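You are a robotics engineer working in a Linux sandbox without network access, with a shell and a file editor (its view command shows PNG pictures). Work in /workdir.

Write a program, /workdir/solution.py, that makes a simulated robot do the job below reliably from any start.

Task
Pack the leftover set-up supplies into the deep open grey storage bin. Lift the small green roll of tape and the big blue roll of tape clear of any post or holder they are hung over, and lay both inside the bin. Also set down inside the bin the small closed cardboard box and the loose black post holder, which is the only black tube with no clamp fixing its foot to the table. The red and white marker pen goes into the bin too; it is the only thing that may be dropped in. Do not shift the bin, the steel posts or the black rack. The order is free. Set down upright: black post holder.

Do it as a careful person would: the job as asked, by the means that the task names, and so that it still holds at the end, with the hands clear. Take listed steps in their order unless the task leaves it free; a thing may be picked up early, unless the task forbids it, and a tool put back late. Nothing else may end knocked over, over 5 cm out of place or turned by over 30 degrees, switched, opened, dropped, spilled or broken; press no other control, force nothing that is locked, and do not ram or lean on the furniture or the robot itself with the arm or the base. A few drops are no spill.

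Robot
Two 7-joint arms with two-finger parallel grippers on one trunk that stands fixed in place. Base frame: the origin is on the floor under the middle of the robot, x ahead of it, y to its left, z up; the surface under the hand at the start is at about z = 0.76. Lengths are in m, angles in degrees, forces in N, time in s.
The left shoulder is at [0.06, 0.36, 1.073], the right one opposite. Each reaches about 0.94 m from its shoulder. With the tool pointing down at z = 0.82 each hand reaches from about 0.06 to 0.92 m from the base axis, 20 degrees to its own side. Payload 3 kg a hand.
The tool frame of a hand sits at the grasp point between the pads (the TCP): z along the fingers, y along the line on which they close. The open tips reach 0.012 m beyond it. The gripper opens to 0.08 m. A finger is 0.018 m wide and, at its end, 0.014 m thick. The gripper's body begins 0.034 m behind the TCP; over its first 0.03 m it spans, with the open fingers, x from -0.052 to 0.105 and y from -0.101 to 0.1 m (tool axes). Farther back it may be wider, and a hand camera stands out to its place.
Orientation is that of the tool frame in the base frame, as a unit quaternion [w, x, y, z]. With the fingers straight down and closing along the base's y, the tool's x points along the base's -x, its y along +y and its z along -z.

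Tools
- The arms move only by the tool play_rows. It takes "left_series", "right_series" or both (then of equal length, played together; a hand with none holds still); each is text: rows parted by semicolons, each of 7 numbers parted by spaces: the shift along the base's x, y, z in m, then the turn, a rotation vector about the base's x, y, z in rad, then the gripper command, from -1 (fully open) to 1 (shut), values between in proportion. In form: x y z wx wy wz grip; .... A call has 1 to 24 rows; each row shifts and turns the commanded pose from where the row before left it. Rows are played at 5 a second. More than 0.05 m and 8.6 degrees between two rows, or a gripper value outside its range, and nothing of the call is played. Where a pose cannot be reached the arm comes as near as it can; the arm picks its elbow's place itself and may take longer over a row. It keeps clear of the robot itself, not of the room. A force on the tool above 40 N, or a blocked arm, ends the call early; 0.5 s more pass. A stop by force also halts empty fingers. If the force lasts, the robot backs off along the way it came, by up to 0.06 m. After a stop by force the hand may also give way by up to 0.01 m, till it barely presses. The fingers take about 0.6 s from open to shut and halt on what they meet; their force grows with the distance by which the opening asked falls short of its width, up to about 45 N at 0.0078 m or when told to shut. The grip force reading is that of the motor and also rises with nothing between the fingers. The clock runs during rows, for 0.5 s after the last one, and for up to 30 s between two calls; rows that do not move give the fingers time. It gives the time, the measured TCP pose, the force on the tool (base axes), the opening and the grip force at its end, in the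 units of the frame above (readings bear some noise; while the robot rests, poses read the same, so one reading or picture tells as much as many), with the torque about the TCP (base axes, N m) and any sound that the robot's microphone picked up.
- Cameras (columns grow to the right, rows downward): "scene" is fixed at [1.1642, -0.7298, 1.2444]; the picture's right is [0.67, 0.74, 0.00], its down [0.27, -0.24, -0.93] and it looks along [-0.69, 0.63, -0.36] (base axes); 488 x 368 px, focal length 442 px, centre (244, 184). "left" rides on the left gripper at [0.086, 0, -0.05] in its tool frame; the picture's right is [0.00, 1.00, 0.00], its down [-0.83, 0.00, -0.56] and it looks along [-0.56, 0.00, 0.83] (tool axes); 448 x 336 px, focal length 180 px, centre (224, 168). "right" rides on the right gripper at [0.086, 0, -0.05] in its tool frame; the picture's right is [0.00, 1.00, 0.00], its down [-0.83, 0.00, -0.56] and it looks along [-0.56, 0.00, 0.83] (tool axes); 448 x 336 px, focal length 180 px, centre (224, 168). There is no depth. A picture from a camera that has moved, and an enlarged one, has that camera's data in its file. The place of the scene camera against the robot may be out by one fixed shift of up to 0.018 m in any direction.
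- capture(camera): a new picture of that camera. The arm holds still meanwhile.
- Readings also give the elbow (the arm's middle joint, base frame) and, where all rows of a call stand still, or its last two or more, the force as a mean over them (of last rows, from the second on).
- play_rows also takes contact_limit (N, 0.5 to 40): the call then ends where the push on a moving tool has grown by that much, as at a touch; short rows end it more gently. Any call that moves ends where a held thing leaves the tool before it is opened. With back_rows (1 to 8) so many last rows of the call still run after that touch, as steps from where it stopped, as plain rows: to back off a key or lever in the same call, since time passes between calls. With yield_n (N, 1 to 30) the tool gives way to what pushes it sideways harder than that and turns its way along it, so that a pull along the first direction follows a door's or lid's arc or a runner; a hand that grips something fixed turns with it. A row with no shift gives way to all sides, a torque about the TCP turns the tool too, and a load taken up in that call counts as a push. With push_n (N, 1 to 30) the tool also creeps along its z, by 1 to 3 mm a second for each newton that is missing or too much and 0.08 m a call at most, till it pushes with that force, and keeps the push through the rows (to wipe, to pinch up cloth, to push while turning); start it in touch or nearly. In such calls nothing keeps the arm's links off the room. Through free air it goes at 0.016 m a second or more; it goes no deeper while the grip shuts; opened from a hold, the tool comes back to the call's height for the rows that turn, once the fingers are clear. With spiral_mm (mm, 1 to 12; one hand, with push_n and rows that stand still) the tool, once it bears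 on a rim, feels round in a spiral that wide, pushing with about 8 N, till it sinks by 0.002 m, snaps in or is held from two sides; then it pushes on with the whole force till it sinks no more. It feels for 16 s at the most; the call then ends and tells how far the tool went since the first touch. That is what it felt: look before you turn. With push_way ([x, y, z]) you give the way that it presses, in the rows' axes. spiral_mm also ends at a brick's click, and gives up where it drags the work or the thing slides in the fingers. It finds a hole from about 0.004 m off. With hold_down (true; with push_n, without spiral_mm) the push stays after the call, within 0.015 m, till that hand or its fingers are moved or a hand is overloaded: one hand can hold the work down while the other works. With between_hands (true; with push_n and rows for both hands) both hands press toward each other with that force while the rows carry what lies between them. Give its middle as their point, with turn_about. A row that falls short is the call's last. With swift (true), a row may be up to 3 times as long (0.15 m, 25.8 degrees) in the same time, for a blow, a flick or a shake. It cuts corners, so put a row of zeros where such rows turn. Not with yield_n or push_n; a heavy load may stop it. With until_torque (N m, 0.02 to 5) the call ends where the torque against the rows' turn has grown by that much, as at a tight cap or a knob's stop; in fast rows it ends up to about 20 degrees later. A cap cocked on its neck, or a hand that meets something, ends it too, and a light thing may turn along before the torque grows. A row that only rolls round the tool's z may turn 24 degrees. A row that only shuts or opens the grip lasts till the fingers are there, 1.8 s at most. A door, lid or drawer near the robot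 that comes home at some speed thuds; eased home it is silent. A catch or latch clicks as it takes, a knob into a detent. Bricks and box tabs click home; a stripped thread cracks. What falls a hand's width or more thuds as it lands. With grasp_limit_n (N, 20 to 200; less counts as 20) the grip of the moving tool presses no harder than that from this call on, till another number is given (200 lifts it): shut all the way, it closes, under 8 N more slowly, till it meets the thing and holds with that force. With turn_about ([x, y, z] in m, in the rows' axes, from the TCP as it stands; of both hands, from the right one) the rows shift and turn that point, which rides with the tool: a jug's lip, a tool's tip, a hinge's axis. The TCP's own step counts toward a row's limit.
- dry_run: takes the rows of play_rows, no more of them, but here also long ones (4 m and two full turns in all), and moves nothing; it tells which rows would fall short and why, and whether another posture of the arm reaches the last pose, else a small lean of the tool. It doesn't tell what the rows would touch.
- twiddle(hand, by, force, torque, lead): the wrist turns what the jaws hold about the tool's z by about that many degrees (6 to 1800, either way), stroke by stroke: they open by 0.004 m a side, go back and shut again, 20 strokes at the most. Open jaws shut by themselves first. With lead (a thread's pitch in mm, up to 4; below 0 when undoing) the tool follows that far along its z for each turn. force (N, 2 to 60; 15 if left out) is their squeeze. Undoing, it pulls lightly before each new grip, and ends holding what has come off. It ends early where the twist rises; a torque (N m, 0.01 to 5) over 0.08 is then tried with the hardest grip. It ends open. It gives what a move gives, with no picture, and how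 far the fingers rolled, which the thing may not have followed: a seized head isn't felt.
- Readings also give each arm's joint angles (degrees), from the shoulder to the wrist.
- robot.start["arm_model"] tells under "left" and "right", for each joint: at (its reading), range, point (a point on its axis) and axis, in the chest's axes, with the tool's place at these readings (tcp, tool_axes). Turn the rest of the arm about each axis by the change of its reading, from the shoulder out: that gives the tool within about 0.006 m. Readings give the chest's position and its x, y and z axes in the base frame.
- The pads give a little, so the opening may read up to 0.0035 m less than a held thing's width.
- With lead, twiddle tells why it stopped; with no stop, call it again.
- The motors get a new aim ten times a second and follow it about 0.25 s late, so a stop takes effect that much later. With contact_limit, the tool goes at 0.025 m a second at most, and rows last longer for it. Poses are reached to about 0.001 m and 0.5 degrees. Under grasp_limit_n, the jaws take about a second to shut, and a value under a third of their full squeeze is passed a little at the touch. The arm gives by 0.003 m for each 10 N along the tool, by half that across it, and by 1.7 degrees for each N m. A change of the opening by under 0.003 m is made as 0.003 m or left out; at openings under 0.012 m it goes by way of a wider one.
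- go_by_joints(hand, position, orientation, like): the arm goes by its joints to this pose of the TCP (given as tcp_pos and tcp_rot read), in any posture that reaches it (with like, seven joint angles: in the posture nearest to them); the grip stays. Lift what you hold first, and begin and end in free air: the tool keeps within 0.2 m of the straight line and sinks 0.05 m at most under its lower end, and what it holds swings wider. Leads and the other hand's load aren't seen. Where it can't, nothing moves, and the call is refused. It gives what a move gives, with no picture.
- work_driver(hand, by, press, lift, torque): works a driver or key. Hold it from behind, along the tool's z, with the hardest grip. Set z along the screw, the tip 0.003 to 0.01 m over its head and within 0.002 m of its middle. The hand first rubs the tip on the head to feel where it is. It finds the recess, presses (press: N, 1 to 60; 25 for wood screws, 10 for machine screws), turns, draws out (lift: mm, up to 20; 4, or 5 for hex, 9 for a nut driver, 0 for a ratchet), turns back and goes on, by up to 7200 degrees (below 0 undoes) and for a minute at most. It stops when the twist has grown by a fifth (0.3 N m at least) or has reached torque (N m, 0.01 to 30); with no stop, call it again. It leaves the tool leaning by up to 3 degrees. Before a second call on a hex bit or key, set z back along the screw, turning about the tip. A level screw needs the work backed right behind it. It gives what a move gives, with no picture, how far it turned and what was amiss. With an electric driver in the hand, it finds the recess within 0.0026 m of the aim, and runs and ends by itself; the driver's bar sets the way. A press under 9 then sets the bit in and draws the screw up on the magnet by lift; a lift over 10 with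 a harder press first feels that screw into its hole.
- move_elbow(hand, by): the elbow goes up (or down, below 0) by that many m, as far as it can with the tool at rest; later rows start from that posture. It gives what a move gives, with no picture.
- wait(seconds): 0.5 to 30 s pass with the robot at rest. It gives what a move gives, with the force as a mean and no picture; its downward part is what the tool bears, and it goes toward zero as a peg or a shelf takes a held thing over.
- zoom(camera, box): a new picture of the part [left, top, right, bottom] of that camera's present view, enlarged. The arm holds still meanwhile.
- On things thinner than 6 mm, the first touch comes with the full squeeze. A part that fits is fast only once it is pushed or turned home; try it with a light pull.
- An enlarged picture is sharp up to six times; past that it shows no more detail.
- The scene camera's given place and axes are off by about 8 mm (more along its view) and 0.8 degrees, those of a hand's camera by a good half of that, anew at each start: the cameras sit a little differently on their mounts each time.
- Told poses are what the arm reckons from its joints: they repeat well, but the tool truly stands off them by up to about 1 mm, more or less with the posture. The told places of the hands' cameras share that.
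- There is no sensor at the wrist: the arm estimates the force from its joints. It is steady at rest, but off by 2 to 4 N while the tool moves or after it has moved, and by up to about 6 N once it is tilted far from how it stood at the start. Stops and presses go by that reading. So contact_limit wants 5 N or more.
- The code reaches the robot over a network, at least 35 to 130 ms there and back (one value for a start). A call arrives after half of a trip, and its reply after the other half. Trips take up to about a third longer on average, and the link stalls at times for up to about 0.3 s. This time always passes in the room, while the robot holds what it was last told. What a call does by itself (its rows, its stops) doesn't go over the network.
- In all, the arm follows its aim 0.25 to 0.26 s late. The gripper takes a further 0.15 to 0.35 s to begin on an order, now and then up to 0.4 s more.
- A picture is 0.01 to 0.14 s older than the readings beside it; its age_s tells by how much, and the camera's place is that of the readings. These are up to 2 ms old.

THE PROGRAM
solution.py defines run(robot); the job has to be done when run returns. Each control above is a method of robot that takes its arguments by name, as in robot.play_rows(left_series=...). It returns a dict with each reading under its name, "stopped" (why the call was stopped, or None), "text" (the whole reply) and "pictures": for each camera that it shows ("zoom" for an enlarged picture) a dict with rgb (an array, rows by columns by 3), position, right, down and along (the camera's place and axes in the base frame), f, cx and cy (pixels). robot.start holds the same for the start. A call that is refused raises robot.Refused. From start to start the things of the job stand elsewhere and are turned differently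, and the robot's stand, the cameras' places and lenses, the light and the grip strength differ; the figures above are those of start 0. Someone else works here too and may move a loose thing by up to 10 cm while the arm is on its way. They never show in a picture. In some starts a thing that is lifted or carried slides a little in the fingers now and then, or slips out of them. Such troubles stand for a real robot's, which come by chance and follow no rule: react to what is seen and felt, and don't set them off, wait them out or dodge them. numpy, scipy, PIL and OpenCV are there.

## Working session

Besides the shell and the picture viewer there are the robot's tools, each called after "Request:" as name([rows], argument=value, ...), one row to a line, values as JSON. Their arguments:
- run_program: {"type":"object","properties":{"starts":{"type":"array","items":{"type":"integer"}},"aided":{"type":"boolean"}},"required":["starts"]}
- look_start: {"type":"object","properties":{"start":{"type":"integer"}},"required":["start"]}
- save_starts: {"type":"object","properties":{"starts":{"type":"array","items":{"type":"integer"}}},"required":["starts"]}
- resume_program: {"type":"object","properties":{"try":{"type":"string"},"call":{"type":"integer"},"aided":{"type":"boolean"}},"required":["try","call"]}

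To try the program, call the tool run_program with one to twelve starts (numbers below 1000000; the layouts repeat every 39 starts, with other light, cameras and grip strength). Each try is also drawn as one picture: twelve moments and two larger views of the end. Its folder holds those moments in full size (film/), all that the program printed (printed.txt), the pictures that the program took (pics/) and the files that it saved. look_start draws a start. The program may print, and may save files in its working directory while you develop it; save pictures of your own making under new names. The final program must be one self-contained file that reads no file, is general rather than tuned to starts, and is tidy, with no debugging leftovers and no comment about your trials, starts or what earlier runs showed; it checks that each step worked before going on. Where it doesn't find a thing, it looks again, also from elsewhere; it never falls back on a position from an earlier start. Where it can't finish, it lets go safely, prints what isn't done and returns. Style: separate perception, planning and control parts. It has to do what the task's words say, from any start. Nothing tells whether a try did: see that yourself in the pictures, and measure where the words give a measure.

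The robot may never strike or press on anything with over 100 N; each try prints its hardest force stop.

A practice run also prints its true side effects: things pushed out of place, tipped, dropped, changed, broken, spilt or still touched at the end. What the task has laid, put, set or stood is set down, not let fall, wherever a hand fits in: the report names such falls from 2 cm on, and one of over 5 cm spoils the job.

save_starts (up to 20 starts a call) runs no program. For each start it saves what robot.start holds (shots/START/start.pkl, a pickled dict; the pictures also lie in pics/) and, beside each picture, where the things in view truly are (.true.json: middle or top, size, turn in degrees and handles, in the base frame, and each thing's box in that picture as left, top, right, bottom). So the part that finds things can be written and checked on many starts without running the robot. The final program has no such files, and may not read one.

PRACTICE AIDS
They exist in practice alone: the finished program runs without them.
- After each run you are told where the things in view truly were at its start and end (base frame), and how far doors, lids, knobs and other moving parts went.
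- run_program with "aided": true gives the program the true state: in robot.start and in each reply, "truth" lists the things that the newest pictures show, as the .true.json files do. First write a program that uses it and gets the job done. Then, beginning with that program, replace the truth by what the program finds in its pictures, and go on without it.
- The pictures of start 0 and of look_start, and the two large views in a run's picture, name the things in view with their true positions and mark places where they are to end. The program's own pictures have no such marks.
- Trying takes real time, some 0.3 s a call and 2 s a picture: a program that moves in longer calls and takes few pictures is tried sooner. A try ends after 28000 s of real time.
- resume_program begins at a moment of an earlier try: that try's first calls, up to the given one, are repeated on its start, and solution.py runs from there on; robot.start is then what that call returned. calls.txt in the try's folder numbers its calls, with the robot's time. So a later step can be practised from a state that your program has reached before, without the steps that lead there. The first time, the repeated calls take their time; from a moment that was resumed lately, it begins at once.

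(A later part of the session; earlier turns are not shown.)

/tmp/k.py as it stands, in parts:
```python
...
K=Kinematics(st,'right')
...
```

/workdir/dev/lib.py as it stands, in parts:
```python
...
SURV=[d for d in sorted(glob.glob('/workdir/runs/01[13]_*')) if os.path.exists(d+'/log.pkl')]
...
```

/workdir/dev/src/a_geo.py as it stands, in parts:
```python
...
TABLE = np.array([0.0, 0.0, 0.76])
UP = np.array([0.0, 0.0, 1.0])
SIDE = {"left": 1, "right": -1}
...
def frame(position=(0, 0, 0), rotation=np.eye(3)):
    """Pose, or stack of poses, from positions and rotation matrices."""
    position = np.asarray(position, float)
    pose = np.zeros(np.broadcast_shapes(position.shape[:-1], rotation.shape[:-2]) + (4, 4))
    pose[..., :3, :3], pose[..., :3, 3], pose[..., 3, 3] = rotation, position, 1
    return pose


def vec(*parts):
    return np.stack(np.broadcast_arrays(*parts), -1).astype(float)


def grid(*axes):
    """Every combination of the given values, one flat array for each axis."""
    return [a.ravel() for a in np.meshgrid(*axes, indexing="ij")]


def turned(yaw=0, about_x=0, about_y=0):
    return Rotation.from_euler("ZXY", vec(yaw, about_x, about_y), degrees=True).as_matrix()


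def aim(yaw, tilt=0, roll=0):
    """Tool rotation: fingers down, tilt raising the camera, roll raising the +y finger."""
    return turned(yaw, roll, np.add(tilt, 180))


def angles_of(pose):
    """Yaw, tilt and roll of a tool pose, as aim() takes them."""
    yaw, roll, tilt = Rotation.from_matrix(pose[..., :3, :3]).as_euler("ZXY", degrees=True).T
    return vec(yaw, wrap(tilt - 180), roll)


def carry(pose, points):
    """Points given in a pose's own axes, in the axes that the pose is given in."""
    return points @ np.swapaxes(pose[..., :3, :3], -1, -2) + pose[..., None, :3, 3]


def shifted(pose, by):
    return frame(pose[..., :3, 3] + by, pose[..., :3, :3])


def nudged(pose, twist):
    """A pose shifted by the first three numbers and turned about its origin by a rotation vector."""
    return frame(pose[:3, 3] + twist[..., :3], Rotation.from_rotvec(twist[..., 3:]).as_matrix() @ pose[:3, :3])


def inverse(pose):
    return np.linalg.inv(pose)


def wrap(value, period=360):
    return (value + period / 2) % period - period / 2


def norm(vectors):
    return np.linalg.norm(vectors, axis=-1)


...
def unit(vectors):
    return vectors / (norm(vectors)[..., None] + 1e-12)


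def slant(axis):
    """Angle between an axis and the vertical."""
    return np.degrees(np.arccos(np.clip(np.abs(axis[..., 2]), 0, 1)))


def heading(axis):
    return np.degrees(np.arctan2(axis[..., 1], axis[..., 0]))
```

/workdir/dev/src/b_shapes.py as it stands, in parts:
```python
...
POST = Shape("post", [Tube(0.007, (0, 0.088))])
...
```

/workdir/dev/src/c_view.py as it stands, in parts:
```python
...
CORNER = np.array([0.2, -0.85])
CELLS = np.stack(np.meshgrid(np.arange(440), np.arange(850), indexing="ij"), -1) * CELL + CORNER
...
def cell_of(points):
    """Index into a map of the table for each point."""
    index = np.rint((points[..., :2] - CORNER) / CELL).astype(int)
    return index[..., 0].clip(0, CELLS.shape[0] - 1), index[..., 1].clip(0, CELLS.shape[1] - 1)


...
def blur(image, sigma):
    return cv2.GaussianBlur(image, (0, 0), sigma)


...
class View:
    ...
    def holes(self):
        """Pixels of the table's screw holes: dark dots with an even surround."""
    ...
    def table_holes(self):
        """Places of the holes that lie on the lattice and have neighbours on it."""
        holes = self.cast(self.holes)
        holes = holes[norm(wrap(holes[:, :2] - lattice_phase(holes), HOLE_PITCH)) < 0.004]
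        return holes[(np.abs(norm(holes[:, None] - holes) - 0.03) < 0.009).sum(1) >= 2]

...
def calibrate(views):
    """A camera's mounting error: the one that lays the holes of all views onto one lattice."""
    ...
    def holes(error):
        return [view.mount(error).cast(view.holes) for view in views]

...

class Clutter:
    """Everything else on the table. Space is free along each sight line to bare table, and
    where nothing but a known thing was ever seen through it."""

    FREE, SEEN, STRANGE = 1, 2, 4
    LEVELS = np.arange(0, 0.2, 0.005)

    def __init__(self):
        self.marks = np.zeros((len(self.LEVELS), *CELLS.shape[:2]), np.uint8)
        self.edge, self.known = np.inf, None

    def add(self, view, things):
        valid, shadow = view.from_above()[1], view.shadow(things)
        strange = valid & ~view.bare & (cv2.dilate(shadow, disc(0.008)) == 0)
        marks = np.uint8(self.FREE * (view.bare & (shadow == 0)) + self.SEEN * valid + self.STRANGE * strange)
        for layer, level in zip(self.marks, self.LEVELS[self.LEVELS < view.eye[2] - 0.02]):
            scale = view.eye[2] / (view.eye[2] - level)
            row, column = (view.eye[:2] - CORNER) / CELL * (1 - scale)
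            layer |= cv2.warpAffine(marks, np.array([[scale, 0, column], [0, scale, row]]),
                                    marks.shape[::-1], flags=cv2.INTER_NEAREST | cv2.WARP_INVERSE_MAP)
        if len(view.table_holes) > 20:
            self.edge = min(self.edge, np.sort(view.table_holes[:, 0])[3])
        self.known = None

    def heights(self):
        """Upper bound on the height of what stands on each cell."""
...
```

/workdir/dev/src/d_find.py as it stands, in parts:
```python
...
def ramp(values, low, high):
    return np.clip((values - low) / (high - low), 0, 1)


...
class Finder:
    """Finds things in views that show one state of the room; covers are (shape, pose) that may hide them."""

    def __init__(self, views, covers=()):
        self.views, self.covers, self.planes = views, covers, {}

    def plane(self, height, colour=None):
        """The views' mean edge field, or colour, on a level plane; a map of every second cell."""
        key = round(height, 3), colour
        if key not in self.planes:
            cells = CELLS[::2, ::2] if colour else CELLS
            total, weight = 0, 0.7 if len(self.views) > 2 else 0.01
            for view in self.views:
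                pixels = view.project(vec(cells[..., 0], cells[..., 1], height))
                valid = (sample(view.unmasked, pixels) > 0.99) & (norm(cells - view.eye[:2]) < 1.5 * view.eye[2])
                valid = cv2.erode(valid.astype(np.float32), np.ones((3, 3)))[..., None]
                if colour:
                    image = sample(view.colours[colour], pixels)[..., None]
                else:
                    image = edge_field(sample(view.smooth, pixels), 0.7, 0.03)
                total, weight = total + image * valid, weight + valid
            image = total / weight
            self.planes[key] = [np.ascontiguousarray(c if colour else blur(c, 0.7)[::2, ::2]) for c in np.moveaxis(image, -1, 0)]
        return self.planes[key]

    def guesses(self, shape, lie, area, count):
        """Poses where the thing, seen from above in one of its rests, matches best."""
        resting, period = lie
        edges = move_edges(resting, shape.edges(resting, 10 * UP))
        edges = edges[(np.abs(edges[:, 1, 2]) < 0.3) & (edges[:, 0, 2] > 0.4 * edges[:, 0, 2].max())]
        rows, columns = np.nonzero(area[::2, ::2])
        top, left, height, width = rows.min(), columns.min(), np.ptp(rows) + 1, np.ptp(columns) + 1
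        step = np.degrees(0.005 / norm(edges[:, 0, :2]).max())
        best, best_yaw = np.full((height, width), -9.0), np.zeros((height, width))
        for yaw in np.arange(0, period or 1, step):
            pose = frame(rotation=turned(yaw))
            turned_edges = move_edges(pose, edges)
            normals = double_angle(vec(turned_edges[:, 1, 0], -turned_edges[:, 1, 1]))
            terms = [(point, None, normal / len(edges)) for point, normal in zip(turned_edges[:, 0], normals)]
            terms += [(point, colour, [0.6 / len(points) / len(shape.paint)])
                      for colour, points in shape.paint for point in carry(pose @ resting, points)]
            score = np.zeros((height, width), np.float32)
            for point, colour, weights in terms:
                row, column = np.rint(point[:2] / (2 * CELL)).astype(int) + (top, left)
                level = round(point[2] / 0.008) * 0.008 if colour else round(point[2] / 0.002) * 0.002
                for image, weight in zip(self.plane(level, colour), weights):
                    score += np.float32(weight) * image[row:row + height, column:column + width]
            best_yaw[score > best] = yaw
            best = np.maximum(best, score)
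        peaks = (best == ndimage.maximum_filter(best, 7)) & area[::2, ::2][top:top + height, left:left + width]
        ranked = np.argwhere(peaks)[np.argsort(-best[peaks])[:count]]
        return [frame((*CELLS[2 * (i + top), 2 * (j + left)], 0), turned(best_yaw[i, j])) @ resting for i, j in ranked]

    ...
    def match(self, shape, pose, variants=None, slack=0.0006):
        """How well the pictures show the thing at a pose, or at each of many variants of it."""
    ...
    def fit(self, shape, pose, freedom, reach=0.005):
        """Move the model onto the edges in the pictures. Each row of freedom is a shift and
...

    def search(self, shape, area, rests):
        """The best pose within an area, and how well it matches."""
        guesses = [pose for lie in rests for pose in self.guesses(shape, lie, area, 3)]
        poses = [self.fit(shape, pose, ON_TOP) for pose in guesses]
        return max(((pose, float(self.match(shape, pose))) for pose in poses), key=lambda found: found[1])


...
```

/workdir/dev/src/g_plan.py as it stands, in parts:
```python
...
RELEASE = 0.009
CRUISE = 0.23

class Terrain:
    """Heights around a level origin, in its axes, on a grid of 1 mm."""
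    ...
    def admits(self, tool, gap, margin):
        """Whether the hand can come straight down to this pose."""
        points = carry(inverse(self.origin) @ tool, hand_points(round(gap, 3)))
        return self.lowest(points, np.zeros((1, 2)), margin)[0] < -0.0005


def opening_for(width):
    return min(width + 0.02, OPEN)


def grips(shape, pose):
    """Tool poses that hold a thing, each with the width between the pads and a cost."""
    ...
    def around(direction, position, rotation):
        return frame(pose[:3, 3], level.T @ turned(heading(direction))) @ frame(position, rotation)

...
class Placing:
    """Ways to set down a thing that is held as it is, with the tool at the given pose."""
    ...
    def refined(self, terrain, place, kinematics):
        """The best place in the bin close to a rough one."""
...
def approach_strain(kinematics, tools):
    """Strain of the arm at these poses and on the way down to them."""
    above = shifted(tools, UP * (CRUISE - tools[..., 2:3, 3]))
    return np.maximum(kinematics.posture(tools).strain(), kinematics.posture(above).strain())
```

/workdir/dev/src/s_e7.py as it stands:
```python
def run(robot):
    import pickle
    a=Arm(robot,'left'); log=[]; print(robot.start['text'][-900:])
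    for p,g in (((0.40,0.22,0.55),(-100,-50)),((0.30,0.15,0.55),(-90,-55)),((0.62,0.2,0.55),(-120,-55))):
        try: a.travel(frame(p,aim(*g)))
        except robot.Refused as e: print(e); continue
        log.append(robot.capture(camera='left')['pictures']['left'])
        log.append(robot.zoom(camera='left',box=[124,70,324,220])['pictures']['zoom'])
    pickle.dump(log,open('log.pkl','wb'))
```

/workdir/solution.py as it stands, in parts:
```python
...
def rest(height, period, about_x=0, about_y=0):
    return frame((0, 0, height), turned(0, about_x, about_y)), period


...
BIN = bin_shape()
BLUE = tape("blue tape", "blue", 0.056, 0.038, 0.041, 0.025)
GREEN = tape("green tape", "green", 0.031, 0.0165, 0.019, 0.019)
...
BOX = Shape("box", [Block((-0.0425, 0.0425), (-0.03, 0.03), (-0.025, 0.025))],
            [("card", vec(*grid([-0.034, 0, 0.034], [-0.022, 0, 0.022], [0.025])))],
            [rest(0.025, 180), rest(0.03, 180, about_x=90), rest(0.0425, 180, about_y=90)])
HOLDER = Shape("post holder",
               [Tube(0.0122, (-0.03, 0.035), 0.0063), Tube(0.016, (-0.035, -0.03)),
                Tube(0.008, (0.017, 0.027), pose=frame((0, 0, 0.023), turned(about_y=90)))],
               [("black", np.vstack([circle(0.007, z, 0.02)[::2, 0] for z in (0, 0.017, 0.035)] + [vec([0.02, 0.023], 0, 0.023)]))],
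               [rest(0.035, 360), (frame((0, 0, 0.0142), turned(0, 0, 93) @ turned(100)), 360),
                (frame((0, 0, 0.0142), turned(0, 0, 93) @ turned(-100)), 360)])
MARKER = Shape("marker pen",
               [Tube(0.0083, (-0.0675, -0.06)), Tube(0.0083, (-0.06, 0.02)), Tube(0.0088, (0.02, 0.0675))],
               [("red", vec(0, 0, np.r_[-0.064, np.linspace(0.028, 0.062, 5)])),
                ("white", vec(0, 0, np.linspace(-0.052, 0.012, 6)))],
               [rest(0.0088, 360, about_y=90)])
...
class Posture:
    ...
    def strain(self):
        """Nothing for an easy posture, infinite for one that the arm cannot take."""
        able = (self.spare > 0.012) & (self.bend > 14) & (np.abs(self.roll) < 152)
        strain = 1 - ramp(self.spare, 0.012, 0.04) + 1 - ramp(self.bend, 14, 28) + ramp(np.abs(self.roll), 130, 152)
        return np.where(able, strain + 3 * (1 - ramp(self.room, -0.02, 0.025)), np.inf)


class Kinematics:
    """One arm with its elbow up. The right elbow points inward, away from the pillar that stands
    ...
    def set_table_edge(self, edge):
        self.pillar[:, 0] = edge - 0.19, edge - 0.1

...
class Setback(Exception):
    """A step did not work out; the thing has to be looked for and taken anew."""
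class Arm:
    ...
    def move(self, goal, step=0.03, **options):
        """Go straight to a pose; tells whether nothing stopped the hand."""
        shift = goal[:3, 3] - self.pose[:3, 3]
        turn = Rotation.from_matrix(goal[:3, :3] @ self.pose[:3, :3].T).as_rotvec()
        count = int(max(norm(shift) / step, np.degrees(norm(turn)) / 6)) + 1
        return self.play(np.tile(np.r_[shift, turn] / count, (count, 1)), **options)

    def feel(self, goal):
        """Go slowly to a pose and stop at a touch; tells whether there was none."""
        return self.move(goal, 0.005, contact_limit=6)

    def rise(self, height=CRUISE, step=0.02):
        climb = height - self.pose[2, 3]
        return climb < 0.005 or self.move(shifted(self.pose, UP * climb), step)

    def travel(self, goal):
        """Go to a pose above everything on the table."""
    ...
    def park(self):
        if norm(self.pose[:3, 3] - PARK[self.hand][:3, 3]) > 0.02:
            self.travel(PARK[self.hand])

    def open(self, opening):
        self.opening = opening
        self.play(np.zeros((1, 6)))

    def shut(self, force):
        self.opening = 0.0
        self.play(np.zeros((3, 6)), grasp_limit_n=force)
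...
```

```bash
cd /workdir/dev; python - <<'E'
s=open('src/d_find.py').read()
a=s.index("    def search(self")
s=s[:a]+'''    def best_fit(self, shape, guesses, freedom, reach=0.005):
        poses = [self.fit(shape, pose, freedom, reach) for pose in guesses]
        return max((Sighting(pose, float(self.match(shape, pose))) for pose in poses), key=lambda found: found.match)

    def search(self, shape, area, rests):
        """The best pose within an area."""
        return self.best_fit(shape, [pose for lie in rests for pose in self.guesses(shape, lie, area, 3)], ON_TOP)

    def hunt(self, shape, pose, freedom):
        """The best pose close to an expected one, within about twice each freedom."""
        scatter = np.random.default_rng(0).normal(size=(1500, len(freedom))) @ freedom
        variants = nudged(pose, scatter)
        guesses = [pose]
        for guess in variants[np.argsort(-self.match(shape, pose, variants, 0.0025))[:4]]:
            close = nudged(guess, 0.25 * scatter[:300])
            guesses.append(close[np.argmax(self.match(shape, guess, close, 0.0012))])
        return self.best_fit(shape, guesses, freedom, 0.003)

    def spin(self, shape, pose, freedom):
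        """The best pose with any turn about the thing's own z axis."""
        poses = pose @ frame(rotation=turned(np.arange(0, 360, 15)))
        ranked = np.argsort([-self.match(shape, guess, slack=0.001) for guess in poses])
        return self.best_fit(shape, poses[ranked[:4]], freedom, 0.003)


@dataclass
class Sighting:
    pose: np.ndarray
    match: float


ON_TOP = np.diag([0.01, 0.01, 0, 0, 0, 0.2])[[0, 1, 5]]
LOOSE = np.diag([0.006, 0.006, 0.005, 0.12, 0.12, 0.12])
'''
open('src/d_find.py','w').write(s)
E
cat > src/e_scene.py <<'E'


# ======================================================================================
# Perception: what is known about the room
# ======================================================================================

SUPPLIES = GREEN, HOLDER, BLUE, BOX, MARKER
WORK_AREA = (CELLS[..., 0] > 0.34) & (CELLS[..., 0] < 0.96) & (np.abs(CELLS[..., 1]) < 0.72)
GOOD_MATCH = {BIN: 0.9, BLUE: 0.8, GREEN: 0.7, BOX: 0.7, HOLDER: 0.7, MARKER: 0.8}


class Scene:
    """Where the bin and the supplies are, and what else stands on the table."""

    def __init__(self):
        self.poses, self.clutter = {}, Clutter()

    def things(self):
        return list(self.poses.items())

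    def in_bin(self, shape):
        """Whether all of a thing lies within the bin's walls."""
        if shape not in self.poses:
            return False
        corners = carry(inverse(self.poses[BIN]) @ self.poses[shape], shape.corners)
        return bool((np.abs(corners) < (0.08, 0.122, 0.125)).all())

    def packed(self, shape):
        return self.in_bin(shape) and (shape is not HOLDER or self.poses[shape][2, 2] > 0.98)

    def finder(self, views, shape):
        return Finder(views, [(BIN, self.poses[BIN])] if BIN in self.poses and shape is not BIN else [])

    def survey(self, views):
        """Find everything in the first views of the table."""
        finder = Finder(views)
        for shape in (BIN, *SUPPLIES):
            found = finder.search(shape, WORK_AREA & ~self.taken(shape), shape.rests[-1:] if shape is GREEN else shape.rests[:1])
            if found.match > GOOD_MATCH[shape]:
                self.poses[shape] = found.pose
        self.note_post()
        for view in views:
            self.clutter.add(view, self.things())

    def taken(self, shape):
        """Map of where other things stand; the holder and a tape may stand one within the other."""
        taken = np.zeros(CELLS.shape[:2], np.uint8)
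        for other, pose in self.things():
            if other is not shape and {other, shape} - {HOLDER, BLUE, GREEN, POST}:
                cv2.fillConvexPoly(taken, cv2.convexHull(np.int32(cell_of(carry(pose, other.corners))).T[:, ::-1].copy()), 1)
        return taken > 0

    def hung(self, shape):
        pose = self.poses[shape]
        return shape is GREEN and POST in self.poses and norm((pose - self.poses[POST])[:2, 3]) < 0.02

    def note_post(self):
        """The steel post hardly shows, but a tape that hangs aslant has it against its raised side."""
        if GREEN in self.poses and not self.in_bin(GREEN) and slant(self.poses[GREEN][:3, 2]) > 10:
            pose = self.poses[GREEN]
            downhill = unit(pose[:3, 2] * np.sign(pose[2, 2]) * (1, 1, 0))
            self.poses[POST] = frame(pose[:3, 3] * (1, 1, 0) - 0.006 * downhill)

    def confirm(self, shape, views):
        """Fit a thing where it is thought to be."""
        finder, pose = self.finder(views, shape), self.poses[shape]
        lies_flat = abs(carry(pose, shape.corners)[:, 2].min()) < 0.002 and not self.hung(shape)
        freedom = ON_TOP if lies_flat else LOOSE
        found = finder.best_fit(shape, [pose], freedom)
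        return finder.spin(shape, found.pose, freedom) if shape is HOLDER and lies_flat and pose[2, 2] > 0.9 else found

    def update(self, shape, views, around):
        """Find a thing in new views, where it was or else near a point; tells whether it was found."""
        found = self.confirm(shape, views) if shape in self.poses else None
        if found is None or found.match < GOOD_MATCH[shape]:
            area = WORK_AREA & ~self.taken(shape) & (norm(CELLS - around[:2]) < 0.22)
            found = self.finder(views, shape).search(shape, area, shape.rests)
        if found.match < GOOD_MATCH[shape]:
            return False
        self.poses[shape] = found.pose
        return True

    def settled(self, shape, views, expected):
        """Find a thing that was let go in the bin; tells whether it was found."""
        freedom = LOOSE * ((4, 4, 2, 1.5, 1.5, 1.5) if shape is MARKER else (1, 1, 0.5, 0.5, 0.5, 1))
        found = self.finder(views, shape).hunt(shape, expected, freedom)
        self.poses[shape] = found.pose
        return found.match


def in_hand(shape, view, held):
    """Find a held thing between the fingers; the pose is given and returned in the tool's axes."""
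    spread = np.diag([0.005, 0.001, 0.004, 0.03, 0.15, 0.03])
    freedom = (spread.reshape(6, 2, 3) @ view.tool[:3, :3].T).reshape(6, 6)
    found = Finder([view]).hunt(shape, view.tool @ held, freedom)
    return Sighting(inverse(view.tool) @ found.pose, found.match)
E
cat >> src/g_plan.py <<'E'


def terrain_round(scene, origin, without=None):
    return Terrain(origin, scene.clutter.heights(), scene.things(), without)


@dataclass
class Pick:
    cost: float = np.inf
    hand: str = None
    tool: np.ndarray = None
    width: float = 0.0


def plan_pick(scene, shape, arms):
    """The hand and grip with which the thing is best picked up and then set down in the bin."""
    pose = scene.poses[shape]
    origin = frame(pose[:3, 3] * (1, 1, 0))
    everything, others = terrain_round(scene, origin), terrain_round(scene, origin, shape)
    inside = terrain_round(scene, scene.poses[BIN], shape)
    tools, widths, costs = grips(shape, pose)
    widths, picks = np.broadcast_to(widths, costs.shape), []
    strains = {hand: approach_strain(kinematics, tools) for hand, kinematics in arms.items()}
    for index in np.flatnonzero(np.isfinite(costs + np.minimum(*strains.values()))):
        tool, gap = tools[index], opening_for(widths[index])
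        if everything.admits(tool, gap, 0.002) and others.admits(tool, gap, 0.004):
            cost = costs[index] + sum(0.6 for margin in (0.007, 0.012, 0.02) if not others.admits(tool, gap, margin))
            cost += abs(angles_of(tool)[2]) / 10
            picks += [Pick(cost + strains[hand][index], hand, tool, widths[index]) for hand in arms]
    best, tried = Pick(), {}
    for pick in sorted(picks, key=lambda option: option.cost):
        if pick.cost + 1 >= best.cost:
            break
        held = inverse(pick.tool) @ pose
        key = pick.hand, *np.rint(held[:3, 3] / 0.002), *np.rint(np.abs(held[:3, 2]) * 20)
        if key not in tried:
            tried[key] = plan_place(Placing(shape, pose, pick.tool, pick.width), inside, arms[pick.hand]).cost
        pick.cost += min(tried[key], REGRIP_COST)
        best = min(best, pick, key=lambda option: option.cost)
    return best


def plan_place(placing, terrain, kinematics):
    return placing.refined(terrain, placing.best(placing.in_bin(terrain), kinematics), kinematics)


def plan_views(kinematics, point, count=3):
    """Tool poses from which the hand's camera sees a point on the table from different sides."""
    yaw, tilt, standoff = grid(np.arange(0, 360, 20), [8, 18, 28], [0.13, 0.08, 0.03, -0.03, -0.1])
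    rotation = aim(yaw, tilt)
    position = point - turned(yaw)[..., 0] * standoff[:, None] - rotation @ CAMERA_AT
    tools = frame(vec(position[:, 0], position[:, 1], CRUISE), rotation)
    posture = kinematics.posture(tools)
    costs = posture.strain() + (0.13 - standoff) / 0.05 + np.abs(tilt - 18) / 40
    chosen = []
    while len(chosen) < count and np.isfinite(costs).any():
        chosen.append(costs.argmin())
        costs = costs + 6 * ramp(np.abs(wrap(yaw - yaw[chosen[-1]])), 115, 40)
    return tools[sorted(chosen, key=lambda index: posture.roll[index])]
E
sed -i 's/^CRUISE = 0.23$/CRUISE = 0.23\nCAMERA_AT = np.array([0.086, 0, -0.05])\nREGRIP_COST = 25/' src/g_plan.py
cat > src/i_job.py <<'E'


# ======================================================================================
# Control: the job
# ======================================================================================

SURVEY = {"left": [(0.48, 0.24, 0, 10), (0.5, 0.04, 0, 28), (0.66, 0.06, -80, 25), (0.68, 0.26, -160, 25),
                   (0.64, 0.46, -80, 12), (0.48, 0.46, -10, 28)],
          "right": [(0.48, -0.06, 0, 10), (0.66, -0.08, 80, 25), (0.76, -0.26, 160, 20), (0.66, -0.3, 90, 32),
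                    (0.6, -0.28, 10, 28)]}
SQUEEZE = {BOX: 25}


class Job:
    def __init__(self, robot):
        self.robot, self.scene = robot, Scene()
        self.arms = {hand: Arm(robot, hand) for hand in SIDE}
        self.kinematics = {hand: arm.kinematics for hand, arm in self.arms.items()}

    def use(self, hand):
        """The arm to work with, once the other one is out of its way."""
        for other, arm in self.arms.items():
            if other != hand:
                arm.park()
        return self.arms[hand]

    def survey(self):
        views = {hand: [arm.view(self.robot.start)] for hand, arm in self.arms.items()}
        if self.arms["left"].pose[1, 3] < 0.15:
            self.arms["left"].park()
        for hand in SIDE:
            arm = self.use(hand)
            for x, y, yaw, tilt in SURVEY[hand]:
                arm.travel(frame((x, y, 0.28), aim(yaw, tilt)))
                views[hand].append(arm.view())
            arm.mounting = calibrate(views[hand])
            self.kinematics["right"].set_table_edge(table_edge(views["left"]))
        self.scene.survey(views["left"] + views["right"])

    def look_round(self, point, count=3, hand=None):
        arm = self.use(hand or ("left" if point[1] > -0.02 else "right"))
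        tools, views = plan_views(arm.kinematics, point, count), []
        if len(tools) and abs(arm.kinematics.posture(arm.pose).roll - arm.kinematics.posture(tools[-1]).roll) < 90:
            tools = tools[::-1]
        for tool in tools:
            arm.travel(tool)
            views.append(arm.view())
        return views

    def inspect(self, shape):
        point = self.scene.poses[shape][:3, 3]
        views = self.look_round(point)
        if not self.scene.update(shape, views, point):
            raise Setback("it is not where it was")
        for view in views:
            self.scene.clutter.add(view, self.scene.things())

    def pack(self, shape):
        for _ in range(3):
            try:
                self.inspect(shape)
                pick = plan_pick(self.scene, shape, self.kinematics)
                if pick.hand is None:
                    print(shape.name, "no grip")
                    return
                arm = self.use(pick.hand)
                held = self.pick_up(arm, shape, pick)
                self.deliver(arm, shape, held)
                return
            except Setback as reason:
                print(f"{shape.name}: {reason}")
                if shape not in self.scene.poses:
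                    return

    def pick_up(self, arm, shape, pick):
        scene = self.scene
        arm.open(opening_for(pick.width))
        arm.travel(at_height(pick.tool, CRUISE))
        arm.move(shifted(pick.tool, 0.08 * UP))
        found = scene.confirm(shape, [arm.view()])
        shift = (found.pose - scene.poses[shape])[:3, 3]
        if found.match < GOOD_MATCH[shape] or norm(shift) > 0.005:
            raise Setback("it has been moved")
        tool = shifted(pick.tool, shift * (0.5, 0.5, 0))
        if not (arm.feel(tool) and arm.move(tool)):
            raise Setback("the hand met something on its way down")
        arm.shut(SQUEEZE.get(shape, 200))
        if abs(arm.gap - pick.width) > 0.005:
            arm.open(opening_for(pick.width))
            raise Setback("the fingers did not close on it")
        unhook = 0.003 * unit((scene.poses[POST] - scene.poses[shape])[:3, 3] * (1, 1, 0)) if scene.hung(shape) else 0
        held = inverse(tool) @ scene.poses.pop(shape)
        arm.move(shifted(arm.pose, unhook + 0.006 * UP), 0.002)
        arm.rise()
        return held

    def deliver(self, arm, shape, held):
        scene = self.scene
        terrain = terrain_round(scene, scene.poses[BIN])
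        held = in_hand(shape, arm.view(), held).pose
        for _ in range(4):
            if arm.gap < 0.005:
                raise Setback("it slipped out")
            place = plan_place(Placing(shape, arm.pose @ held, arm.pose, arm.gap), terrain, arm.kinematics)
            if place.tool is None:
                raise Setback("no place")
            arm.travel(at_height(place.tool, CRUISE))
            arm.move(at_height(place.tool, 0.14 - carry(frame(rotation=place.tool[:3, :3]) @ held, shape.corners)[:, 2].min()))
            seen = in_hand(shape, arm.view(), held).pose
            slid = norm(carry(seen, shape.corners) - carry(held, shape.corners)).max()
            held = seen
            if slid < 0.003:
                break
        arm.feel(place.tool)
        arm.open(arm.gap + RELEASE)
        arm.rise()
        views = self.look_round(place.rest[:3, 3] * (0.5, 0.5, 0) + scene.poses[BIN][:3, 3] / 2, 2, arm.hand)
        scene.settled(shape, views, place.rest)

    def run(self):
        self.survey()
        point = self.scene.poses[BIN][:3, 3]
        self.scene.update(BIN, self.look_round(point), point)
        for shape in SUPPLIES:
            self.pack(shape)
        for arm in self.arms.values():
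            arm.park()
        for shape in SUPPLIES:
            if not self.scene.packed(shape):
                print("Not done:", shape.name)


def run(robot):
    Job(robot).run()
E
python - <<'E'
s=open('/workdir/dev/src/c_view.py').read()
s=s.replace('''class Clutter:''','''def table_edge(views):
    """How far ahead the table begins: at its first row of holes."""
    ahead = np.sort(np.concatenate([view.table_holes[:, 0] for view in views]))
    return ahead[5] if len(ahead) > 50 else CORNER[0]


class Clutter:''')
s=s.replace("""        if len(view.table_holes) > 20:
            self.edge = min(self.edge, np.sort(view.table_holes[:, 0])[3])
""","").replace("self.edge, self.known = np.inf, None","self.edge, self.known = CORNER[0], None")
open('/workdir/dev/src/c_view.py','w').write(s)
s=open('/workdir/dev/src/e_scene.py').read()
s=s.replace("        self.note_post()\n","        self.note_post()\n        self.clutter.edge = table_edge(views)\n")
open('/workdir/dev/src/e_scene.py','w').write(s)
s=open('/workdir/dev/src/a_geo.py').read()
s=s.replace("def nudged(","def at_height(pose, height):\n    return shifted(pose, UP * (height - pose[..., 2:3, 3]))\n\n\ndef nudged(")
open('/workdir/dev/src/a_geo.py','w').write(s)
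s=open('/workdir/dev/src/g_plan.py').read()
s=s.replace("""    above = shifted(tools, UP * (CRUISE - tools[..., 2:3, 3]))
    return np.maximum(kinematics.posture(tools).strain(), kinematics.posture(above).strain())""","""    return np.maximum(kinematics.posture(tools).strain(), kinematics.posture(at_height(tools, CRUISE)).strain())""")
open('/workdir/dev/src/g_plan.py','w').write(s)
E
cat > src/z_dev.py <<'E'


# ---- dev logging ----
import pickle as _pk, time as _tm, traceback as _tb, builtins as _bi
_NAMES={'parts bin':BIN,'masking tape':BLUE,'insulating tape':GREEN,'short screw box':BOX,'tall post holder':HOLDER,'marker pen':MARKER}
_LOG=[]; _TRUE={}; _LINES=[]; _VIEWS=[]; _NOW=[0,0]
def _say(*a):
    _LINES.append('[%3d %3.0fs %3.0fc] '%(_NOW[1],_NOW[0],_tm.process_time())+' '.join(str(x) for x in a))
def print(*a):
    _say('PRINT',*a); _bi.print(*a)
class _Spy:
    def __init__(s,r): s.r=r; s.start=r.start; s.Refused=r.Refused
    def __getattr__(s,n):
        def call(**k):
            _NOW[1]+=1
            try: o=getattr(s.r,n)(**k)
            except s.Refused as e: _say('REFUSED',n,e); raise
            _NOW[0]=o.get('time_s',_NOW[0])
            for t in o.get('truth') or []:
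                if 'centre' in t and t['name'] in _NAMES: _TRUE[_NAMES[t['name']].name]=t
            if o.get('stopped'): _say('STOP',n,o['stopped'][:110],o.get('left_force' if 'left_series' in k or k.get('hand')=='left' else 'right_force'))
            for w in ('leant','thud','sound'):
                if w in o.get('text',''): i=o['text'].index(w); _say('TEXT',o['text'][max(0,i-20):i+60].replace('\n',' '))
            return o
        return call
def _r(x,n=1): return np.round(np.asarray(x,float),n).tolist()
def _err(shape,pose):
    t=_TRUE.get(shape.name)
    if t is None: return ''
    c=carry(pose,np.array([[0.0055,0,0] if shape is HOLDER else [0,0,0.0625] if shape is BIN else [0,0,0]]))[0]+TABLE
    y=wrap(heading(pose[:3,2 if shape is MARKER else 0])-t['yaw']-90*(shape is HOLDER),180 if shape is BOX else 360)
    return 'err %s %s tilt %.0f/%s'%(_r((c-t['centre'])*1000),'' if shape in(BLUE,GREEN) else 'yaw %.1f'%y,90-slant(pose[:3,2]) if shape is MARKER else slant(pose[:3,2]),t['tilt'])
def _wrap(owner,name,after):
    f=owner[name] if isinstance(owner,dict) else getattr(owner,name)
    def g(*a,**k):
        o=f(*a,**k); after(o,*a,**k); return o
    owner.__setitem__(name,g) if isinstance(owner,dict) else setattr(owner,name,g)
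def _view(v,arm,reply=None):
    v.n=len(_VIEWS); _VIEWS.append(dict(hand=arm.hand,rgb=v.rgb.astype(np.uint8),told=v.told,f=v.focal,c=v.centre,tool=v.tool,gap=v.gap,truth=dict(_TRUE),call=_NOW[1]))
_wrap(Arm,'view',_view)
def _ev(kind,shape,views,**k): _LOG.append(dict(kind=kind,shape=shape.name,views=[v.n for v in views],poses={s.name:p for s,p in _JOB[0].scene.poses.items()},**k))
_wrap(Scene,'survey',lambda o,sc,views:[_say('survey',s.name,_err(s,p)) for s,p in sc.poses.items() if s is not POST])
_wrap(Finder,'search',lambda o,f,s,*a:_say('   search',s.name,'%.2f'%o.match,_r(o.pose[:3,3],3),_err(s,o.pose)))
_wrap(Scene,'confirm',lambda o,sc,s,views:(_say('   confirm',s.name,[v.n for v in views],'%.2f'%o.match,_err(s,o.pose)),_ev('confirm',s,views,found=o.pose,match=o.match)))
_wrap(Scene,'settled',lambda o,sc,s,views,*a:(_say('   settled',s.name,[v.n for v in views],o,_r((inverse(sc.poses[BIN])@sc.poses[s])[:3,3],3) if s in sc.poses else None,_err(s,sc.poses[s]) if s in sc.poses else ''),_ev('settled',s,views,args=a)))
_G=globals()
_wrap(_G,'in_hand',lambda o,s,v,held:(_say('   in_hand',s.name,v.n,'%.2f'%o.match,'moved',_r((o.pose-held)[:3,3]*1000),_r(np.degrees(Rotation.from_matrix(o.pose[:3,:3]@held[:3,:3].T).as_rotvec()),0),'gap',v.gap,_err(s,v.tool@o.pose)),_ev('in_hand',s,[v],held=held,found=o.pose,match=o.match)))
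_wrap(_G,'plan_pick',lambda o,sc,s,arms:(_say('PICK',s.name,o.hand,'%.1f'%o.cost,*(() if o.hand is None else (_r(o.tool[:3,3],3),_r(angles_of(o.tool),0)))),_ev('pick',s,[],clutter=sc.clutter.heights().astype(np.float16))))
def _feel(o,arm,goal):
    B=inverse(_JOB[0].scene.poses[BIN]); _say('   feel',o,'off',_r((arm.pose-goal)[:3,3]*1000),'bin',_r((B@goal)[:3,3],3),_r(angles_of(B@goal),0),'F',arm.reading[arm.hand+'_force'],'gap',arm.gap)
_wrap(Arm,'feel',_feel)
_wrap(Arm,'shut',lambda o,arm,f:_say('   shut',arm.gap,arm.reading[arm.hand+'_gripper_force']))
_JOB=[]
def run(robot):
    _JOB.append(Job(_Spy(robot)))
    try: _JOB[0].run()
    except Exception: _say(_tb.format_exc()); _bi.print('CRASH',_tb.format_exc()[-400:])
    _say('end')
    open('log.txt','w').write('\n'.join(_LINES)+'\n')
    _pk.dump(dict(views=_VIEWS,events=_LOG,mount={h:a.mounting for h,a in _JOB[0].arms.items()},start={k:v for k,v in robot.start.items() if k not in('pictures','truth')}),open('log.pkl','wb'))
E
cat > build.sh <<'E'
#!/bin/sh
# build.sh [dev]
cd /workdir/dev
if [ "$1" = dev ]; then cat src/[a-i]_*.py src/z_dev.py > ../solution.py; else cat src/[a-i]_*.py > ../solution.py; fi
python -m py_compile ../solution.py && wc -l ../solution.py
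E
chmod +x build.sh; ./build.sh dev; rm -f src/s_e7.py
cat > t4.py <<'E'
from lib import *
d=SURV[11]; V,T=survey(d); S=Scene(); t0=time.time(); S.survey(V['left']+V['right']); print(time.time()-t0,[s.name for s in S.poses])
st=pickle.load(open('/workdir/shots/0/start.pkl','rb')); K={h:Kinematics(st,h) for h in SIDE}
for s in SUPPLIES:
    t0=time.time(); print(s.name,S.confirm(s,V['left']+V['right']).match); p=plan_pick(S,s,K); print(p.cost,p.hand,p.hand and angles_of(p.tool).round(),time.time()-t0)
    print([(t[:3,3].round(2),angles_of(t).round()) for t in plan_views(K['left' if s is not BOX else 'right'],S.poses[s][:3,3])])
E
python t4.py
```

```text
1453 ../solution.pyTraceback (most recent call last):
  File "/workdir/dev/t4.py", line 2, in <module>
    d=SURV[11]; V,T=survey(d); S=Scene(); t0=time.time(); S.survey(V['left']+V['right']); print(time.time()-t0,[s.name for s in S.poses])
                                                          ~~~~~~~~^^^^^^^^^^^^^^^^^^^^^^
  File "/workdir/dev/src/e_scene.py", line 38, in survey
    found = finder.search(shape, WORK_AREA & ~self.taken(shape), shape.rests[-1:] if shape is GREEN else shape.rests[:1])
  File "/workdir/dev/src/d_find.py", line 163, in search
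    return self.best_fit(shape, [pose for lie in rests for pose in self.guesses(shape, lie, area, 3)], ON_TOP)
                                                                   ~~~~~~~~~~~~^^^^^^^^^^^^^^^^^^^^^
  File "/workdir/dev/src/d_find.py", line 83, in guesses
    score += np.float32(weight) * image[row:row + height, column:column + width]
ValueError: operands could not be broadcast together with shapes (154,360) (154,359) (154,360) 
```

```bash
cd /workdir/dev; python - <<'E'
s=open('src/d_find.py').read()
s=s.replace("[np.ascontiguousarray(c if colour else blur(c, 0.7)[::2, ::2]) for c in np.moveaxis(image, -1, 0)]","[np.pad(c if colour else blur(c, 0.7)[::2, ::2], self.PAD) for c in np.moveaxis(image, -1, 0)]")
s=s.replace(".astype(int) + (top, left)",".astype(int) + (top, left) + self.PAD")
s=s.replace('''    def __init__(self, views, covers=()):''','''    PAD = 40

    def __init__(self, views, covers=()):''')
open('src/d_find.py','w').write(s)
E
python t4.py; ./build.sh dev; wc -l src/*
```

```text
28.755024671554565 ['bin', 'green tape', 'post holder', 'blue tape', 'box', 'marker pen', 'post']
green tape 1.0783439511643038
inf None None 0.6800320148468018
[(array([0.87, 0.46, 0.23]), array([-160.,   18.,    0.])), (array([0.76, 0.48, 0.23]), array([-40.,  18.,   0.])), (array([0.8 , 0.37, 0.23]), array([80., 18.,  0.]))]
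post holder 0.9869464809246193
1.2666666666666675 left [-90.  20.   0.] 6.922285556793213
[(array([0.73, 0.25, 0.23]), array([180.,  18.,   0.])), (array([0.6 , 0.25, 0.23]), array([-0., 18.,  0.])), (array([0.65, 0.19, 0.23]), array([80., 18.,  0.]))]
blue tape 1.3262489819626933
inf None None 1.3397483825683594
[(array([0.74, 0.23, 0.23]), array([180.,  18.,   0.])), (array([0.61, 0.23, 0.23]), array([-0., 18.,  0.])), (array([0.66, 0.17, 0.23]), array([80., 18.,  0.]))]
box 1.247688059512865
5.104683280393145 right [-87.  32.   0.] 1.863271951675415
[(array([ 0.49, -0.21,  0.23]), array([180.,  18.,   0.])), (array([ 0.48, -0.23,  0.23]), array([20.,  8.,  0.])), (array([ 0.51, -0.15,  0.23]), array([-80.,  18.,   0.]))]
marker pen 1.0867636739768025
3.586448111646472 left [-4.  0.  0.] 1.6761705875396729
[(array([0.64, 0.43, 0.23]), array([-140.,   18.,    0.])), (array([0.53, 0.39, 0.23]), array([-0., 18.,  0.])), (array([0.6 , 0.33, 0.23]), array([100.,  18.,   0.]))]
1455 ../solution.py
  103 src/a_geo.py
  204 src/b_shapes.py
  220 src/c_view.py
  191 src/d_find.py
   97 src/e_scene.py
  109 src/f_kin.py
  253 src/g_plan.py
   84 src/h_arm.py
  134 src/i_job.py
   17 src/s_survey.py
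   60 src/z_dev.py
 1472 total
```

Request:
run_program(starts=[10,16], aided=true)

```text
start 10: the program ran to its end; ended at 401 s after 218 calls; force stops 0; side effects: none; picture: runs/014_start10/film.png
truly, at the start (base frame, m): masking tape middle [0.62, 0.183, 0.772], turned -90.0 degrees; parts bin top [0.578, -0.107, 0.764], turned 17.0 degrees; short screw box middle [0.634, -0.309, 0.785], turned -70.0 degrees; insulating tape middle [0.76, 0.385, 0.784], turned -90.0 degrees; tall post holder middle [0.615, 0.2, 0.795], turned -90.0 degrees; marker pen middle [0.584, 0.492, 0.769], turned 8.0 degrees; parts bin middle [0.578, -0.107, 0.822], turned 17.0 degrees; beam shutter middle [0.81, -0.292, 0.865], slid to 0.0 (shut 0.0, open 0.025); waveplate lever middle [0.814, -0.028, 0.854], turned to -0.0 degrees (shut 0.0, open 46.0); hex key middle [0.735, -0.14, 0.762], turned -90.0 degrees; filter wheel middle [0.834, -0.218, 0.845], turned to 0.0 degrees (shut 0.0, open 270.0); cured mirror middle [0.733, 0.0, 0.768], turned -98.0 degrees; upper mirror knob middle [0.767, 0.168, 0.862], turned to 0.0 degrees (shut 0.0, open 120.0)
truly, at the end (base frame, m): masking tape middle [0.579, -0.082, 0.776], turned 120.0 degrees; parts bin top [0.578, -0.107, 0.764], turned 17.0 degrees; short screw box middle [0.574, -0.179, 0.789], turned -165.0 degrees; insulating tape middle [0.76, 0.385, 0.784], turned -90.0 degrees; tall post holder middle [0.64, -0.161, 0.799], turned 112.0 degrees; marker pen middle [0.566, -0.069, 0.798], turned -68.0 degrees; parts bin middle [0.578, -0.107, 0.822], turned 17.0 degrees
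truly, parts that move: beam shutter slides from 0 (shut) to 25 (open) mm: 0 at the start, 0 to 0 on the way, 0 at the end; waveplate lever turns from 0 (shut) to 46 (open) degrees: -0 at the start, -0 to -0 on the way, -0 at the end; filter wheel turns from 0 (shut) to 270 (open) degrees: 0 at the start, 0 to 0 on the way, 0 at the end; upper mirror knob turns from 0 (shut) to 120 (open) degrees: 0 at the start, 0 to 0 on the way, 0 at the end; lower mirror knob turns from 0 (shut) to 120 (open) degrees: 0 at the start, 0 to 0 on the way, 0 at the end
green tape no grip
box: the fingers did not close on it
Not done: green tape

start 16: the program ran to its end; ended at 388 s after 226 calls; force stops 0; side effects: none; picture: runs/014_start16/film.png
truly, at the start (base frame, m): masking tape middle [0.67, 0.233, 0.772], turned -90.0 degrees; parts bin top [0.595, -0.034, 0.764], turned 103.0 degrees; short screw box middle [0.524, -0.208, 0.785], turned -87.0 degrees; insulating tape middle [0.81, 0.435, 0.784], turned -90.0 degrees; tall post holder middle [0.665, 0.25, 0.795], turned -90.0 degrees; marker pen middle [0.59, 0.394, 0.769], turned 177.0 degrees; parts bin middle [0.595, -0.034, 0.822], turned 103.0 degrees; beam shutter middle [0.86, -0.242, 0.865], slid to 0.0 (shut 0.0, open 0.025); hex key middle [0.785, -0.09, 0.762], turned -90.0 degrees; waveplate lever middle [0.864, 0.022, 0.854], turned to -0.0 degrees (shut 0.0, open 46.0); filter wheel middle [0.884, -0.168, 0.845], turned to 0.0 degrees (shut 0.0, open 270.0); cured mirror middle [0.783, 0.05, 0.768], turned -98.0 degrees
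truly, at the end (base frame, m): masking tape middle [0.556, -0.03, 0.776], turned 132.0 degrees; parts bin top [0.595, -0.034, 0.764], turned 103.0 degrees; short screw box middle [0.656, -0.041, 0.789], turned 100.0 degrees; insulating tape middle [0.81, 0.435, 0.784], turned -90.0 degrees; tall post holder middle [0.652, 0.025, 0.799], turned -158.0 degrees; marker pen middle [0.557, -0.021, 0.797], turned 30.0 degrees; parts bin middle [0.595, -0.034, 0.822], turned 103.0 degrees
truly, parts that move: beam shutter slides from 0 (shut) to 25 (open) mm: 0 at the start, 0 to 0 on the way, 0 at the end; waveplate lever turns from 0 (shut) to 46 (open) degrees: -0 at the start, -0 to -0 on the way, -0 at the end; filter wheel turns from 0 (shut) to 270 (open) degrees: 0 at the start, 0 to 0 on the way, 0 at the end; upper mirror knob turns from 0 (shut) to 120 (open) degrees: 0 at the start, 0 to 0 on the way, 0 at the end; lower mirror knob turns from 0 (shut) to 120 (open) degrees: 0 at the start, 0 to 0 on the way, 0 at the end
green tape no grip
marker pen: the fingers did not close on it
Not done: green tape
```

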